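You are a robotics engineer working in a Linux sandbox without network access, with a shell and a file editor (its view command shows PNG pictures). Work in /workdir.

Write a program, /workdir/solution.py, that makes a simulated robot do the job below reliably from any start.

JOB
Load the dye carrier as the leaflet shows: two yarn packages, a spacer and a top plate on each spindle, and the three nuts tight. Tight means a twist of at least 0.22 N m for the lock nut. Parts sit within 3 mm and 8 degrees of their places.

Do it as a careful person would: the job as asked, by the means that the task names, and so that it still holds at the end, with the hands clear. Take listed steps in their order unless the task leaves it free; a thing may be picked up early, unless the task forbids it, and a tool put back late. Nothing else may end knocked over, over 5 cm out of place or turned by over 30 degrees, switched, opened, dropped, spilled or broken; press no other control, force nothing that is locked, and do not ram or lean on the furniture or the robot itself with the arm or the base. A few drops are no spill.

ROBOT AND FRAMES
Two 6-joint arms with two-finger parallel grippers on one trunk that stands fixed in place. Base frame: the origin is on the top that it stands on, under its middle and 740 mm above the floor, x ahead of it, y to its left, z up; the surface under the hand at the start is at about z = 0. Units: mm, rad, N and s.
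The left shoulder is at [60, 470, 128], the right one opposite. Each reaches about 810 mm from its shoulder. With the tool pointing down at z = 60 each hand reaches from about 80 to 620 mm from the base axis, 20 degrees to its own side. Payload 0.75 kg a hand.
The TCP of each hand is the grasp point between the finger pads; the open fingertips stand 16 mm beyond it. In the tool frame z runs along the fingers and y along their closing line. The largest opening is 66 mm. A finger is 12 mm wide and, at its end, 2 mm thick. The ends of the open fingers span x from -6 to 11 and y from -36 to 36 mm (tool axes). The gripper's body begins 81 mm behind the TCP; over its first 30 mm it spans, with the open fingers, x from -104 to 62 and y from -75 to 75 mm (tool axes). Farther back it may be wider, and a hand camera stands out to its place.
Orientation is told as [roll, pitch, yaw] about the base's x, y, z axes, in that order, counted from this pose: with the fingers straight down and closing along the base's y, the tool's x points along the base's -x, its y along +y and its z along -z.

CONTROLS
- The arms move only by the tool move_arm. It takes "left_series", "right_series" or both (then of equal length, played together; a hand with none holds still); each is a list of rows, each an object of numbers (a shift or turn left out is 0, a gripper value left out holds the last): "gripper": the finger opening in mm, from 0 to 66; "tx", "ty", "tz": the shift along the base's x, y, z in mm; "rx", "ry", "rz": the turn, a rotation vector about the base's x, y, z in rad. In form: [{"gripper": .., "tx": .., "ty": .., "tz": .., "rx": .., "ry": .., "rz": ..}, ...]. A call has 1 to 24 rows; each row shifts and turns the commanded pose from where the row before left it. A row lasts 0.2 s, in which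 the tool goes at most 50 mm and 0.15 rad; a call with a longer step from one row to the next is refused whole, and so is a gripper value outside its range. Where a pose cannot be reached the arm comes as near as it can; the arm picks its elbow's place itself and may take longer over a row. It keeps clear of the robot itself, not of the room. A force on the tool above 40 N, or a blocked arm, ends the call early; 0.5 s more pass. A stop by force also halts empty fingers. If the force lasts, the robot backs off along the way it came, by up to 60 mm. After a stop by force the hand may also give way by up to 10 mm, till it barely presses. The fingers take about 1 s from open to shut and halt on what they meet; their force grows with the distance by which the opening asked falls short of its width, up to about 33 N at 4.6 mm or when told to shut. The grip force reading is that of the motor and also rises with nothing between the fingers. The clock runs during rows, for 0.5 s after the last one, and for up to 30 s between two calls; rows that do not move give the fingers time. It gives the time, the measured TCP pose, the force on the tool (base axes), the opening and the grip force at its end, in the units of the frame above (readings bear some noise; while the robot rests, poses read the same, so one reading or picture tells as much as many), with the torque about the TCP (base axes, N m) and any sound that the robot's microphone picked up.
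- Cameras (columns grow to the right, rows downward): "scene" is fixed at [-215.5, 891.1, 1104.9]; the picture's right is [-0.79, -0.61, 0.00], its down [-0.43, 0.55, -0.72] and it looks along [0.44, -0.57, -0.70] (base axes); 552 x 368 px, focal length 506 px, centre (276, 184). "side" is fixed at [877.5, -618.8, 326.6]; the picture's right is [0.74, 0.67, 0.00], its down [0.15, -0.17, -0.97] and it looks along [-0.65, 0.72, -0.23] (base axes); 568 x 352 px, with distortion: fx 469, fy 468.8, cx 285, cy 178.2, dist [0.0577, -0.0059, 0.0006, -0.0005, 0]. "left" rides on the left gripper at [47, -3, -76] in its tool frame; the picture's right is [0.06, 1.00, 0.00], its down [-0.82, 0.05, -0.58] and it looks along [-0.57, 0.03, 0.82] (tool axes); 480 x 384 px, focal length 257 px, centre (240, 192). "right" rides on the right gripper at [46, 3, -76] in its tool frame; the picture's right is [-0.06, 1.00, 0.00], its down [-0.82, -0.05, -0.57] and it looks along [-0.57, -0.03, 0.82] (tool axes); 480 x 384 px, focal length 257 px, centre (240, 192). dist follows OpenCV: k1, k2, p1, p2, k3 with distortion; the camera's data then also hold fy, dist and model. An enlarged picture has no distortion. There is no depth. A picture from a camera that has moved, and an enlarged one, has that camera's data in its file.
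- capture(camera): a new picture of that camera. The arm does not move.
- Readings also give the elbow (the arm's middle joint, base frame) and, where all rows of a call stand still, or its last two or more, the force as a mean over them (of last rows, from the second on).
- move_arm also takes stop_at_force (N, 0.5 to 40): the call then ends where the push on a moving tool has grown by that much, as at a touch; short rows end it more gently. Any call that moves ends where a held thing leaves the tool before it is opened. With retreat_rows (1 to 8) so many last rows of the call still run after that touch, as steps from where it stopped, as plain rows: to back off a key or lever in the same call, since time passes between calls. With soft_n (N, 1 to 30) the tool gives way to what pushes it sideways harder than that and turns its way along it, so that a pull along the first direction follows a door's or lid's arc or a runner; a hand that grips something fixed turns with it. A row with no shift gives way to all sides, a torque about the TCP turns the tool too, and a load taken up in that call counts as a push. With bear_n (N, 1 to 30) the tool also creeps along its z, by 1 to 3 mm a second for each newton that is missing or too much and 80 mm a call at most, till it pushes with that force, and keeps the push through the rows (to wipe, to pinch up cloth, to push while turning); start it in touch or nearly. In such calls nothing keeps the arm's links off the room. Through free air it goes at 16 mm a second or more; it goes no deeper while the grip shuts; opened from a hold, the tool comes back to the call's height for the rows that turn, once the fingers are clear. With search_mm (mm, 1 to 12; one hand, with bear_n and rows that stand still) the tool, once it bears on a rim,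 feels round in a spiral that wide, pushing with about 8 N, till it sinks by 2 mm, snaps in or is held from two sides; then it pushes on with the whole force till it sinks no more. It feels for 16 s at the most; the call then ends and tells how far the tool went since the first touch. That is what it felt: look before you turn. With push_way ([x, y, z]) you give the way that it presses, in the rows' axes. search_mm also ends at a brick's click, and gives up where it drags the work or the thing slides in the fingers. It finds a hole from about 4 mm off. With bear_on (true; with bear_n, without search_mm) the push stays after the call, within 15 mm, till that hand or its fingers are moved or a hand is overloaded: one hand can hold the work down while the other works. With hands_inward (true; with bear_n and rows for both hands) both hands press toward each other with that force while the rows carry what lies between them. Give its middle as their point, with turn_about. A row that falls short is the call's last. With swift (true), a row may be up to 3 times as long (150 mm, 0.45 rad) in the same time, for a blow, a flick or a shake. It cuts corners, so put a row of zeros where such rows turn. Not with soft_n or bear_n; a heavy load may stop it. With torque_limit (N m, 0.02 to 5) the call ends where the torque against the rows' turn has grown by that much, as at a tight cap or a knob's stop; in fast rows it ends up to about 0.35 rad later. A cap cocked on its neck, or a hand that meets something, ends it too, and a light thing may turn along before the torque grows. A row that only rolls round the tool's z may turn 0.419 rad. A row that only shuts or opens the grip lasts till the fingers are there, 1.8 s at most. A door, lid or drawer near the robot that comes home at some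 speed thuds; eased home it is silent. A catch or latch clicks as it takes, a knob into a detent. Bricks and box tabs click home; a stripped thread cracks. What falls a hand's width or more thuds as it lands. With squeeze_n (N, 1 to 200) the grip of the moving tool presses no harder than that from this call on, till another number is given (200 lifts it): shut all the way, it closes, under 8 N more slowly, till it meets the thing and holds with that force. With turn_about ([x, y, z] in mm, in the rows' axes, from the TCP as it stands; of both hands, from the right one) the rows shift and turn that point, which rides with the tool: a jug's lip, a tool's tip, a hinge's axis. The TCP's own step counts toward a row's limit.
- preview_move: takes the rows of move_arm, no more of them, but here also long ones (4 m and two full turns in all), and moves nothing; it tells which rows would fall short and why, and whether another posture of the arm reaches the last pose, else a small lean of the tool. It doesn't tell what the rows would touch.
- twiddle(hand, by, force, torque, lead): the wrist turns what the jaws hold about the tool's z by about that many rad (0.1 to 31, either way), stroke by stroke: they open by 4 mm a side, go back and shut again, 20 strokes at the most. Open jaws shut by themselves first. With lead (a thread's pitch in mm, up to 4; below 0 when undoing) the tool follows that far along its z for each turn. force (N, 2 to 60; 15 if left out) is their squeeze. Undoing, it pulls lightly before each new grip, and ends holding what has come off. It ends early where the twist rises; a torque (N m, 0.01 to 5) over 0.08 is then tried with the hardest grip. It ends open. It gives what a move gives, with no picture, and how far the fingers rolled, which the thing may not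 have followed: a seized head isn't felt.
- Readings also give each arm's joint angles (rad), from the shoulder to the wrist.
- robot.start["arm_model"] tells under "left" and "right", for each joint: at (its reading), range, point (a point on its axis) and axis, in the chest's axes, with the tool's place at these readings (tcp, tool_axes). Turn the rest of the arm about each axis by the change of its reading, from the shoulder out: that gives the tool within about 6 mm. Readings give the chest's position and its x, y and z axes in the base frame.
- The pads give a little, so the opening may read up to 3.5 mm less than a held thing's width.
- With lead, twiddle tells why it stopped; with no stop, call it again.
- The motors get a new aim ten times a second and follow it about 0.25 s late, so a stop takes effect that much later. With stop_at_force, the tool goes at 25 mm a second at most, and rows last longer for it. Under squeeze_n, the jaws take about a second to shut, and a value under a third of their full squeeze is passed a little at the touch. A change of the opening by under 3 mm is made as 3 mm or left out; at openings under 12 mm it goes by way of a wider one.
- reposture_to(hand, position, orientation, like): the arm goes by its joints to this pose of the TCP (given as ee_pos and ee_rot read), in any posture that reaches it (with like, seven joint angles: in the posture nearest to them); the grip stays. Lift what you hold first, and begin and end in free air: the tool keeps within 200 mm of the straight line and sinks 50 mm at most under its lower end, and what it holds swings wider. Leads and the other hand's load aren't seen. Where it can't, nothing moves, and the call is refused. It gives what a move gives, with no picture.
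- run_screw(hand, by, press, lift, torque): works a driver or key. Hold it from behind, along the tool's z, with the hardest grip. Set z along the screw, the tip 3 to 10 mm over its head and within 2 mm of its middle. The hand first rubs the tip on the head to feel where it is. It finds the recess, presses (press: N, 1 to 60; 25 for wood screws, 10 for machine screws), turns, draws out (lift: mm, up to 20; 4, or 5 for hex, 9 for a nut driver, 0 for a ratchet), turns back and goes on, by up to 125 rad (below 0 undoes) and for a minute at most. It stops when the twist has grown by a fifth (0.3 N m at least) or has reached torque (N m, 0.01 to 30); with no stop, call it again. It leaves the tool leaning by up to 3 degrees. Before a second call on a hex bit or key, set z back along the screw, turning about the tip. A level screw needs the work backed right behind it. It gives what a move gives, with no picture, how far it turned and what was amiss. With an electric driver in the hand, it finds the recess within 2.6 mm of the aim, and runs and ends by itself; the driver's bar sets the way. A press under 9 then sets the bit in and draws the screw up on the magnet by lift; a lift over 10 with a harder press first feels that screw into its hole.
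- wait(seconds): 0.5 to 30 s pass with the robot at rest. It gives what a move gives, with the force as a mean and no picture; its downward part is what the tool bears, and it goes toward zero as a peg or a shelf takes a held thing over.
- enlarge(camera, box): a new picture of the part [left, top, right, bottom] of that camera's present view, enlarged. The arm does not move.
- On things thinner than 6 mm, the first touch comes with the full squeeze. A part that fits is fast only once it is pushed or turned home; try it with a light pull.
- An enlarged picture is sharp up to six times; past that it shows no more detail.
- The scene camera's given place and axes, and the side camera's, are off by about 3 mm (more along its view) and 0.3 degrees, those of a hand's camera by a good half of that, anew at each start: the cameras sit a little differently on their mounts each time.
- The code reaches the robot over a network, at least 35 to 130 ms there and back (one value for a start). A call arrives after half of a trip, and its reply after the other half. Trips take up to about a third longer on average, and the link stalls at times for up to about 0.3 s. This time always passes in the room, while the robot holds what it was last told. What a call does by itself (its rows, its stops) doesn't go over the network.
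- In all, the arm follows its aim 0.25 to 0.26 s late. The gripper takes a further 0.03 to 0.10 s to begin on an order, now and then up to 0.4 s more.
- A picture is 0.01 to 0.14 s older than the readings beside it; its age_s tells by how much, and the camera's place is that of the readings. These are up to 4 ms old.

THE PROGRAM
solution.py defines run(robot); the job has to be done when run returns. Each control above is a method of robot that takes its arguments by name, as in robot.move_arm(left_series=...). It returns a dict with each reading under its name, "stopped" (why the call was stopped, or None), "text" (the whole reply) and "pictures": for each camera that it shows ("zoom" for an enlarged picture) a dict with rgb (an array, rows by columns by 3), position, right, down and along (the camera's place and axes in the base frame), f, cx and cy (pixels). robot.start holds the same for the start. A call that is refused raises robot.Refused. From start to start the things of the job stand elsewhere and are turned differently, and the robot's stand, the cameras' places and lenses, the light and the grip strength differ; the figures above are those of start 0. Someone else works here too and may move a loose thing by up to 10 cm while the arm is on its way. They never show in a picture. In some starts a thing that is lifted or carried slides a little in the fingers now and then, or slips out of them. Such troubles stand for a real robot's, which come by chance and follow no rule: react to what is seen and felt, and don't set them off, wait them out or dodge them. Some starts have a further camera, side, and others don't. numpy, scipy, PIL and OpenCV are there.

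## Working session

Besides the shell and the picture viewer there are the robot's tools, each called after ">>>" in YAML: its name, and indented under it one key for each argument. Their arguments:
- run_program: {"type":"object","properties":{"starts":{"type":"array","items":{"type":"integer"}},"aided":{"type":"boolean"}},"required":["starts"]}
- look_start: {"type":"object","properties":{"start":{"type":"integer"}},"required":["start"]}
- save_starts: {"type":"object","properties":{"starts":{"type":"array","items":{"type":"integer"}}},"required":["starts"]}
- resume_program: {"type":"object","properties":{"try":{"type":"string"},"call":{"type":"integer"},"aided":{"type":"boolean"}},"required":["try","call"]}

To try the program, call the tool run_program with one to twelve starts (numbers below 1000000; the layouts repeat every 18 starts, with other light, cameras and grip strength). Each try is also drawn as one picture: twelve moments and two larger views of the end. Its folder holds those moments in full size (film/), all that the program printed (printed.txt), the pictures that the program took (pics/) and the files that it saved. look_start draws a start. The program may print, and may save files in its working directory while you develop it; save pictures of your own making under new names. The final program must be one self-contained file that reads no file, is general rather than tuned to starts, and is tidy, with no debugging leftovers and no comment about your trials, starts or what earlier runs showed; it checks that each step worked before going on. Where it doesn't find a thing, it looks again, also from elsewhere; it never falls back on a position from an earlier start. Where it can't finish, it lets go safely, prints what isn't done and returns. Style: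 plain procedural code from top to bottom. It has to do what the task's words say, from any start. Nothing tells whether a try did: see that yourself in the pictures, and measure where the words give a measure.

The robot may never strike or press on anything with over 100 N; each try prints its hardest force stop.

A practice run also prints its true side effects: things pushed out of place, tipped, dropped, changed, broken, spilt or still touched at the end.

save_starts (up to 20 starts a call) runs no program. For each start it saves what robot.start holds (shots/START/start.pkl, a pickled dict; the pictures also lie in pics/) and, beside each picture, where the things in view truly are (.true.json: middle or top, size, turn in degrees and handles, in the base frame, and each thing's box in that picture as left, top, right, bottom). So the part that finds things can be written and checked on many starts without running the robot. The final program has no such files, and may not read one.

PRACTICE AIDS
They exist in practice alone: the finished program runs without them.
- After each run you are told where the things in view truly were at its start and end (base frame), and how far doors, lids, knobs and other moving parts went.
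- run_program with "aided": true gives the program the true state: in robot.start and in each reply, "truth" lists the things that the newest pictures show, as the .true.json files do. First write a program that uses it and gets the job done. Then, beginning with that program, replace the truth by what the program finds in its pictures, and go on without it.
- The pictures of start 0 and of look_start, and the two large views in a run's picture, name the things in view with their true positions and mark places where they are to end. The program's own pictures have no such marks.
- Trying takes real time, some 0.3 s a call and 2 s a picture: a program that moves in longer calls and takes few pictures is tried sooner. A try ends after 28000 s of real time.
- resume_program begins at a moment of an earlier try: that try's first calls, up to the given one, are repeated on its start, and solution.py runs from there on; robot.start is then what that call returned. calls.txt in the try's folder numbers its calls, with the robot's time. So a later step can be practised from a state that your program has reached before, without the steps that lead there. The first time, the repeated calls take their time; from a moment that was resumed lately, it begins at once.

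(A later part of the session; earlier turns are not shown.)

```bash
cd /workdir; cat src/p4* src/p5*
```

```text
# ---------------------------------------------------------------- keeping track of things

def look(robot, hand, box=None):
    """A picture from the hand's camera, or an enlarged part of one, once the arm has stopped swaying."""
    take_readings(robot.wait(seconds=0.5))
    if box is None:
        return make_view(hand, robot.capture(camera=hand)['pictures'][hand])
    return make_view(hand, robot.enlarge(camera=hand, box=box)['pictures']['zoom'])


def shows(view, point):
    return sample(view['free'], project(view, point[None])).min() == 1


def set_carrier(middle, yaw):
    WORLD['carrier'] = (middle, yaw)
    WORLD['spindles'] = (middle + spindle_offsets(yaw))[:, :2]
    WORLD['carrier_seen'] = True


def fit_near(views, part, shifts):
    return max((fit_part(views, part['kind'], part['top'], part['axis'], shift, shift, 0.03 + 0.025 * shift)
                for shift in shifts), key=lambda fit: fit['quality'])


def fit_loose_part(views, part, shifts):
    """A part is taken to stand flat unless a lean fits the pictures clearly better."""
    leaning = fit_near(views, part, shifts)
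    flat = fit_part(views, part['kind'], leaning['top'], UP, 1.5, 2, 0.003)
    note('   flat', flat['quality'], leaning['quality'], leaning['axis'])
    return leaning if leaning['quality'] > flat['quality'] + (0.06 if part['kind'] == 'nut' else 0.02) else flat


def map_loose_parts(views, seen):
    """Keep the best attested parts of each kind, as many as the carrier still lacks."""
    found = []
    for group in clusters(sum(seen, [])):
        top = np.median([sighted_place(sighting) for sighting in group], axis=0)
        if norm((top - WORLD['carrier'][0])[:2]) > CARRIER_RADIUS:
            showing = [view for view in views if shows(view, top)] or [group[0][0]]
            part = fit_loose_part(showing, {'kind': group[0][1], 'top': top, 'axis': UP}, (3,))
            found.append((part['quality'] * min(len(group), 3), part))
            note('  seen', part['kind'], len(group), part['top'], part['axis'], part['quality'])
    ranked = [part for _, part in sorted(found, key=lambda entry: -entry[0]) if part['quality'] > 0.3]
    WORLD['loose'] = [part for kind in ORDER
                      for part in [part for part in ranked if part['kind'] == kind][:missing(kind)]]


def map_table(views):
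    """Note where the cloth lies, where the trays' rims run and which spots of the table are bare."""
    cell, corner = 4, np.array([40, -660])
    grid = np.stack(np.broadcast_arrays(np.arange(corner[0], 620.0, cell)[:, None],
                                        np.arange(corner[1], 660, cell), 8), axis=-1)
    looks = cloth = tray = 0
    for view in views:
        red, green, blue = view['rgb'].transpose(2, 0, 1)
        pixels = project(view, grid)
        looks += sample(view['free'], pixels)
        cloth += sample(view['free'] * ((green > 1.4 * red + 5) & (green > 0.85 * blue)), pixels)
        tray += sample(view['free'] * (blue > 1.3 * np.maximum(red, green)), pixels)
    cloth, tray = cloth > 0.6 * looks + 0.1, np.uint8(tray > 0.4 * looks + 0.1)
    rims = []
    for contour in cv2.findContours(tray, cv2.RETR_EXTERNAL, cv2.CHAIN_APPROX_SIMPLE)[0]:
        if cv2.contourArea(contour) * cell ** 2 > 150 ** 2:
            box = corner + cell * cv2.boxPoints(cv2.minAreaRect(contour))[:, ::-1]
            rims += [(x, y, 3, 12) for a, b in zip(box, np.roll(box, 1, axis=0)) for x, y in np.linspace(a, b, 60)]
    bare = cv2.erode(np.uint8((looks > 0.9) & ~cloth & (tray == 0)), np.ones((25, 25))) > 0
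    WORLD['rims'] = np.reshape(rims, (-1, 4))
    WORLD['clutter'] = [(x, y, 15, 60) for x, y, _ in grid[::4, ::4][cloth[::4, ::4]]]
    WORLD['bare'] = grid[::4, ::4][bare[::4, ::4]][:, :2]


def confirmed(view, part, least_quality):
    """Do the edges and the colour of the part's top agree with the picture? A nut's top may glare white."""
    image, _, outer = colour_rings(view, part['kind'])[0]
    if part['kind'] == 'nut':
        green = view['rgb'][..., 1]
        image = np.maximum(image, ramp(green / np.percentile(green, 99.9), 0.88, 0.94))
    pixels = project(view, circle(part['top'], part['axis'], min(outer - 1, 17), 36))
    free = sample(view['free'], pixels)
    note('  fit', part['kind'], part['top'], part['axis'], part['quality'], (sample(image, pixels) * free).sum() / max(free.sum(), 8))
    return part['quality'] > least_quality and (sample(image, pixels) * free).sum() > 0.5 * max(free.sum(), 8)


def held_part(hand):
    """The part in the hand, placed in the base frame."""
    tcp, axes = tool_pose(hand)
    held = ARM[hand]['held']
    return {'kind': held['kind'], 'top': tcp + axes @ held['top'], 'axis': axes @ held['axis']}


def held_bottom(hand):
    part = held_part(hand)
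    return part['top'] - HEIGHT[part['kind']] * part['axis']


def measure_held(view, shifts=(1.5, 5)):
    """Find how the part sits in the fingers now. False if it isn't seen there."""
    hand, (tcp, axes) = view['hand'], view['tool']
    fit = fit_near([view], held_part(hand), shifts)
    if not confirmed(view, fit, 0.28):
        return False
    ARM[hand]['held'].update(top=axes.T @ (fit['top'] - tcp), axis=axes.T @ fit['axis'])
    return True


def only(view, free):
    return dict(view, free=free, edges=edge_fields(view['rgb'], free))


def past_held_part(view):
    """The view with the held part blanked out."""
    part = held_part(view['hand'])
    rims = np.vstack([circle(part['top'] - depth * part['axis'], part['axis'], radius + 1, 24)
                      for radius, *depths in PROFILE[part['kind']] for depth in depths])
    hull = cv2.convexHull(project(view, rims).astype(np.int32))
    return only(view, cv2.fillConvexPoly(view['free'].copy(), hull, 0))


def track_carrier(view):
    """Correct the carrier's place from a picture. False if it isn't seen near where it was.

    A picture of one spindle says little of the carrier's turn, so a new turn has to fit clearly better.
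    """
    middle, yaw, quality = fit_carrier([view], *WORLD['carrier'], 2.5, 0.004)
    for spread in ((3, 0.04), (7, 0.1)):
        if quality < 0.45:
            turned = fit_carrier([view], *WORLD['carrier'], *spread)
            if turned[2] > quality + 0.05:
                middle, yaw, quality = turned
    note('  carrier', middle - WORLD['carrier'][0], np.degrees(yaw - WORLD['carrier'][1]), quality)
    jump = np.linalg.norm((middle + spindle_offsets(yaw))[:, :2] - WORLD['spindles'], axis=1).max()
    found = quality > np.interp(jump, (3, 12), (0.26, 0.38))
    if found:
        set_carrier(middle, yaw)
    return found


def tip_through_bore(view, index):
    """Where the spindle's tip is seen through the bore of the held part, or None."""
    part = held_part(view['hand'])
    window = view['free'].copy()
    for depth in (1, HEIGHT[part['kind']] - 1):
        rim = circle(part['top'] - depth * part['axis'], part['axis'], BORE[part['kind']] - 0.3, 40)
        window *= cv2.fillConvexPoly(np.zeros_like(window), np.round(project(view, rim)).astype(np.int32), 1)
    through = [only(view, window)]
    below = [part_shape(kind, z=top - SPINDLE_TIP) for kind, top in WORLD['stacks'][index].items()][-1:]
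    expected = np.r_[WORLD['spindles'][index], SPINDLE_TIP]
    tip = fit_shape(through, joined([TIP] + below), expected, np.eye(3), [2, 2, 2, 0.005, 0.005, 0], 400)[0]
    rings = ([], [(0, 0, 0, 4), (0, 0, -1, 5)])
    _, _, quality, share = fit_shape(through, rings, tip, np.eye(3), [0.2, 0.2, 1, 0, 0, 0], 80)
    note('  tip', tip - expected, quality, share)
    return tip if quality > 0.3 and share > 0.25 else None


def seen_on_spindle(views, kind, index):
    """Do the pictures show such a part on the spindle?"""
    fits = [fit_part(views, kind, np.r_[WORLD['spindles'][index], height], UP, 0.7, 3, 0.02, 120)
            for height in np.arange(SEATED_TOP[kind], SPINDLE_TIP + HEIGHT[kind], 8)]
    fit = max(fits, key=lambda fit: fit['quality'])
    note('  on spindle', fit['top'][2], fit['quality'])
    return any(confirmed(view, fit, 0.25) for view in views)


# ---------------------------------------------------------------- looking round
# Poses for either hand: x, distance to its own side, z, heading toward the middle and tilt in degrees.

SURVEY = [(210, 320, 260, 0, -15), (290, 270, 290, -60, -35), (360, 390, 290, -60, -35),
          (310, 90, 320, -75, -25), (160, 150, 320, -90, -35), (310, 290, 260, -135, -35)]
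PARKED = (250, 470, 260, 0, 0)


def posture(hand, pose, shift=(0, 0)):
    x, y, z, heading, tilt = pose
    side = np.sign(ARM[hand]['shoulder'][1])
    axes = about_z(-side * np.radians(heading)) @ about_y(np.pi - np.radians(tilt))
    return inverse(hand, np.array([x + shift[0], side * (y + shift[1]), z], float), axes)


def park(robot, hand):
    goal = posture(hand, PARKED)
    return np.abs(true_joints(hand) - goal).max() < 0.15 or travel(robot, hand, goal)


def survey(robot):
    """Pictures of the table from each empty hand; every new survey is taken from other places."""
    shift = [(0, 0), (35, 25), (25, -30), (-10, 45)][WORLD['surveys'] % 4]
    WORLD['surveys'] += 1
    views = []
    for hand, other in (HANDS[::-1], HANDS):
        if not ARM[hand]['held'] and park(robot, other):
            if ARM[hand]['opening'] < 62:
                set_fingers(robot, hand, 66)
            for pose in SURVEY:
                if travel(robot, hand, posture(hand, pose, shift)):
                    views.append(look(robot, hand))
    return views


def first_survey(robot):
    for _ in range(4):
        views = [look(robot, hand) for hand in HANDS] + survey(robot)
        seen = [sight_parts(view) for view in views]
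        carrier = calibrate(views, seen)
        if carrier:
            set_carrier(*carrier)
            map_loose_parts(views, seen)
            map_table(views)
            note('cal', *[(np.degrees(arm['offsets']), arm['mount'][:3], arm['backlash']) for arm in ARM.values()])
            note('carrier', carrier, len(WORLD['clutter']), len(WORLD['bare']))
            return True
    return False


def survey_again(robot):
    """Find the carrier anew, and the loose parts too if both hands are free to look. Gives the pictures."""
    views = survey(robot)
    if views:
        middle, yaw, quality = find_carrier(views, WORLD['carrier'][1])
        note('again', middle, yaw, quality)
        if quality > 0.3:
            set_carrier(middle, yaw)
        if len({view['hand'] for view in views}) == 2:
            map_loose_parts(views, [sight_parts(view) for view in views])
    return views


# ---------------------------------------------------------------- moving a part

def holds(hand):
    held = ARM[hand]['held']
    return bool(held) and abs(ARM[hand]['opening'] - GRIP_WIDTH[held['kind']]) < 3


def let_go(robot, hand, kind, height):
    """Open the fingers and take the hand straight up to that height."""
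    set_fingers(robot, hand, max(OPENING[kind], min(ARM[hand]['opening'] + 10, 66)))
    ARM[hand]['held'] = None
    tcp = tool_pose(hand)[0]
    glide(robot, hand, np.r_[tcp[:2], max(height, tcp[2] + 15)])


def pick_up(robot, hand, part, grip, heading):
    """Take a loose part. Gives 'done', 'again' to try from another side, or 'gone' if it isn't there."""
    kind = part['kind']
    part.setdefault('shunned', []).append(heading)
    if not travel(robot, hand, inverse(hand, *pose_over_part(grip, part, heading, *BESIDE_PART))):
        return 'again'
    if ARM[hand]['opening'] < 62:
        set_fingers(robot, hand, 66)
    views = []
    for shifts, height, opening in (((2, 5), 27, None), ((1.5,), 0, OPENING[kind])):
        views.append(look(robot, hand))
        fit = fit_loose_part(views, part, shifts)
        if not confirmed(views[-1], fit, 0.3):
            glide(robot, hand, *pose_over_part(grip, part, heading, LIFT))
            return 'gone'
        part.update(fit)
        tcp, axes = pose_over_part(grip, part, heading, height)
        if posture_cost(hand, inverse(hand, tcp, axes)) == np.inf:
            return 'again'
        glide(robot, hand, tcp, axes, step=30 if height else 9, opening=opening)
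    note('  at', tool_pose(hand)[0] - tcp)
    for _ in range(2):
        if 2.6 < norm(tool_pose(hand)[0] - tcp) < 9:
            glide(robot, hand, tcp + 18 * UP, axes)
            glide(robot, hand, tcp, axes, step=9)
            note('  at', tool_pose(hand)[0] - tcp)
    if norm(tool_pose(hand)[0] - tcp) < 3.5:
        set_fingers(robot, hand, 0)
        ARM[hand]['held'] = dict(grip)
        note('  width', ARM[hand]['opening'])
    if not holds(hand):
        let_go(robot, hand, kind, tcp[2] + LIFT)
        return 'again'
    WORLD['loose'] = [other for other in WORLD['loose'] if other is not part]
    glide(robot, hand, tcp + LIFT * UP, axes, step=20)
    if holds(hand) and measure_held(look(robot, hand)):
        return 'done'
    if holds(hand):
        glide(robot, hand, tcp, axes, step=12, free=False)
    let_go(robot, hand, kind, tcp[2] + LIFT)
    return 'gone'


def put_down(robot, hand):
    """Stand the held part on a bare spot of the table and let go."""
    grip, shoulder, cylinders = ARM[hand]['held'], ARM[hand]['shoulder'][:2], obstacles()
    kind, fingers = grip['kind'], finger_points(66)
    spots = sorted(WORLD['bare'], key=lambda spot: norm(spot - (250, 0.5 * shoulder[1])))
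    for spot in [spot for spot in spots if gap(np.r_[spot, 0][None], cylinders) > 55]:
        for swerve in (0.3, -0.3, 0.8, -0.8):
            heading = np.arctan2(*(spot - shoulder)[::-1]) + swerve
            tcp, axes = pose_holding(grip, np.r_[spot, HEIGHT[kind] + 1], heading)
            way = [inverse(hand, tcp + height * UP, axes) for height in (0, LIFT)]
            if all(posture_cost(hand, q) < 10 and clearance(hand, q, cylinders, fingers) > 3 for q in way):
                if travel(robot, hand, way[1]):
                    glide(robot, hand, tcp, axes, step=12, free=False)
                    let_go(robot, hand, kind, tcp[2] + LIFT)
                    WORLD['loose'].append({'kind': kind, 'top': np.r_[spot, HEIGHT[kind]], 'axis': UP})
                    return True
    return False


def empty_hand(robot, hand):
    if not (holds(hand) and put_down(robot, hand)):
        set_fingers(robot, hand, 66)
        ARM[hand]['held'] = None


def line_up(robot, hand, index, heading):
    """From beside the spindle, bring the held part's bore over its tip. False if either isn't seen."""
    view, sides = look(robot, hand), None
    if not (holds(hand) and measure_held(view)):
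        return False
    track_carrier(past_held_part(view))
    u, v = np.clip(project(view, held_part(hand)['top']), (90, 72), (390, 312)).astype(int).tolist()
    for attempt in range(6):
        sides = creep(robot, hand, *pose_over_spindle(ARM[hand]['held'], index, heading, HOVER), sides)
        view = look(robot, hand, [u - 90, v - 72, u + 90, v + 72])
        if not (holds(hand) and (measure_held(view, (1,)) or measure_held(view))):
            return False
        tip = tip_through_bore(view, index)
        if tip is not None:
            middle, yaw = WORLD['carrier']
            set_carrier(middle + np.r_[tip[:2] - WORLD['spindles'][index], 0], yaw)
        if attempt and not WORLD['carrier_seen']:
            break
        part = held_part(hand)
        miss = norm(held_bottom(hand)[:2] - WORLD['spindles'][index])
        skew = norm(part['axis'][:2]) * HEIGHT[part['kind']]
        note('  miss', held_bottom(hand) - np.r_[WORLD['spindles'][index], SPINDLE_TIP], np.degrees(norm(part['axis'][:2])))
        if miss < 0.8 + 0.15 * attempt and skew < 1 + 0.2 * attempt:
            break
    return WORLD['carrier_seen']


def thread_on(robot, hand, index):
    """Lower the held part over the spindle's tip, and draw back if it lands on the tip instead."""
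    (tcp, axes), bottom = tool_pose(hand), held_bottom(hand)
    aim = np.r_[WORLD['spindles'][index], SPINDLE_TIP - (10 if ARM[hand]['held']['kind'] == 'nut' else 12)]
    glide(robot, hand, np.r_[tcp[:2], tcp[2] + aim[2] - bottom[2]], axes, step=5, free=False)
    note('  entry', held_bottom(hand) - aim, ARM[hand]['force'])
    if holds(hand) and measure_held(look(robot, hand)) and held_bottom(hand)[2] < SPINDLE_TIP - 5:
        note('  entry', held_bottom(hand) - aim)
        return True
    glide(robot, hand, tcp + 5 * UP, axes)
    return False


def lower_and_release(robot, hand, height):
    part = held_part(hand)
    tcp, axes = tool_pose(hand)
    way_down = part['top'][2] - height - 1
    if way_down > 2:
        glide(robot, hand, tcp - way_down * UP, axes, step=9, free=False)
        note('  low', tool_pose(hand)[0] - tcp + way_down * UP, ARM[hand]['force'], ARM[hand]['opening'])
    let_go(robot, hand, part['kind'], SPINDLE_TIP + 35)


def check_seated(robot, hand, kind, index):
    """Look down the spindle: is the part in its place? This also keeps track of the carrier."""
    view = look(robot, hand)
    WORLD['stacks'][index][kind] = SEATED_TOP[kind]
    track_carrier(view)
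    seat = np.r_[WORLD['spindles'][index], SEATED_TOP[kind]]
    fit = fit_near([view], {'kind': kind, 'top': seat, 'axis': UP}, (1.5, 4))
    if confirmed(view, fit, 0.25) and abs(fit['top'][2] - seat[2]) < 6:
        return True
    del WORLD['stacks'][index][kind]
    if not seen_on_spindle(survey_again(robot), kind, index):
        return False
    WORLD['stacks'][index][kind] = SEATED_TOP[kind]
    return True


def set_on_spindle(robot, hand, index):
    """Put the held part on a spindle. False if it is lost, has to be gripped anew or isn't seated."""
    kind, shunned = ARM[hand]['held']['kind'], []
    WORLD['carrier_seen'] = False
    for attempt in range(7):
        cost, heading, height = plan_release(hand, ARM[hand]['held'], index, shunned)
        note(' release', cost, heading, height)
        if cost == np.inf or not holds(hand):
            break
        beside = pose_over_spindle(ARM[hand]['held'], index, heading, *BESIDE_SPINDLE)
        arrived = travel(robot, hand, inverse(hand, *beside))
        if arrived and line_up(robot, hand, index, heading) and thread_on(robot, hand, index):
            lower_and_release(robot, hand, height)
            return check_seated(robot, hand, kind, index)
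        if attempt or not arrived:
            shunned.append(heading)
        if arrived and holds(hand) and (attempt % 2 or not WORLD['carrier_seen']):
            survey_again(robot)
            park(robot, HANDS[hand == 'left'])
    empty_hand(robot, hand)
    return False


def load_part(robot, kind, index):
    for _ in range(10):
        _, hand, part, grip, heading = plan_transfer(kind, index)
        note('LOAD', kind, index, _, hand, part and part['top'], grip and np.degrees(np.arcsin(grip['axis'][0])), heading)
        outcome = 'gone'
        if hand and park(robot, HANDS[hand == 'left']):
            outcome = pick_up(robot, hand, part, grip, heading)
        note(' pick', outcome)
        if outcome == 'done' and set_on_spindle(robot, hand, index):
            return True
        if outcome != 'again':
            survey_again(robot)
    return False
```

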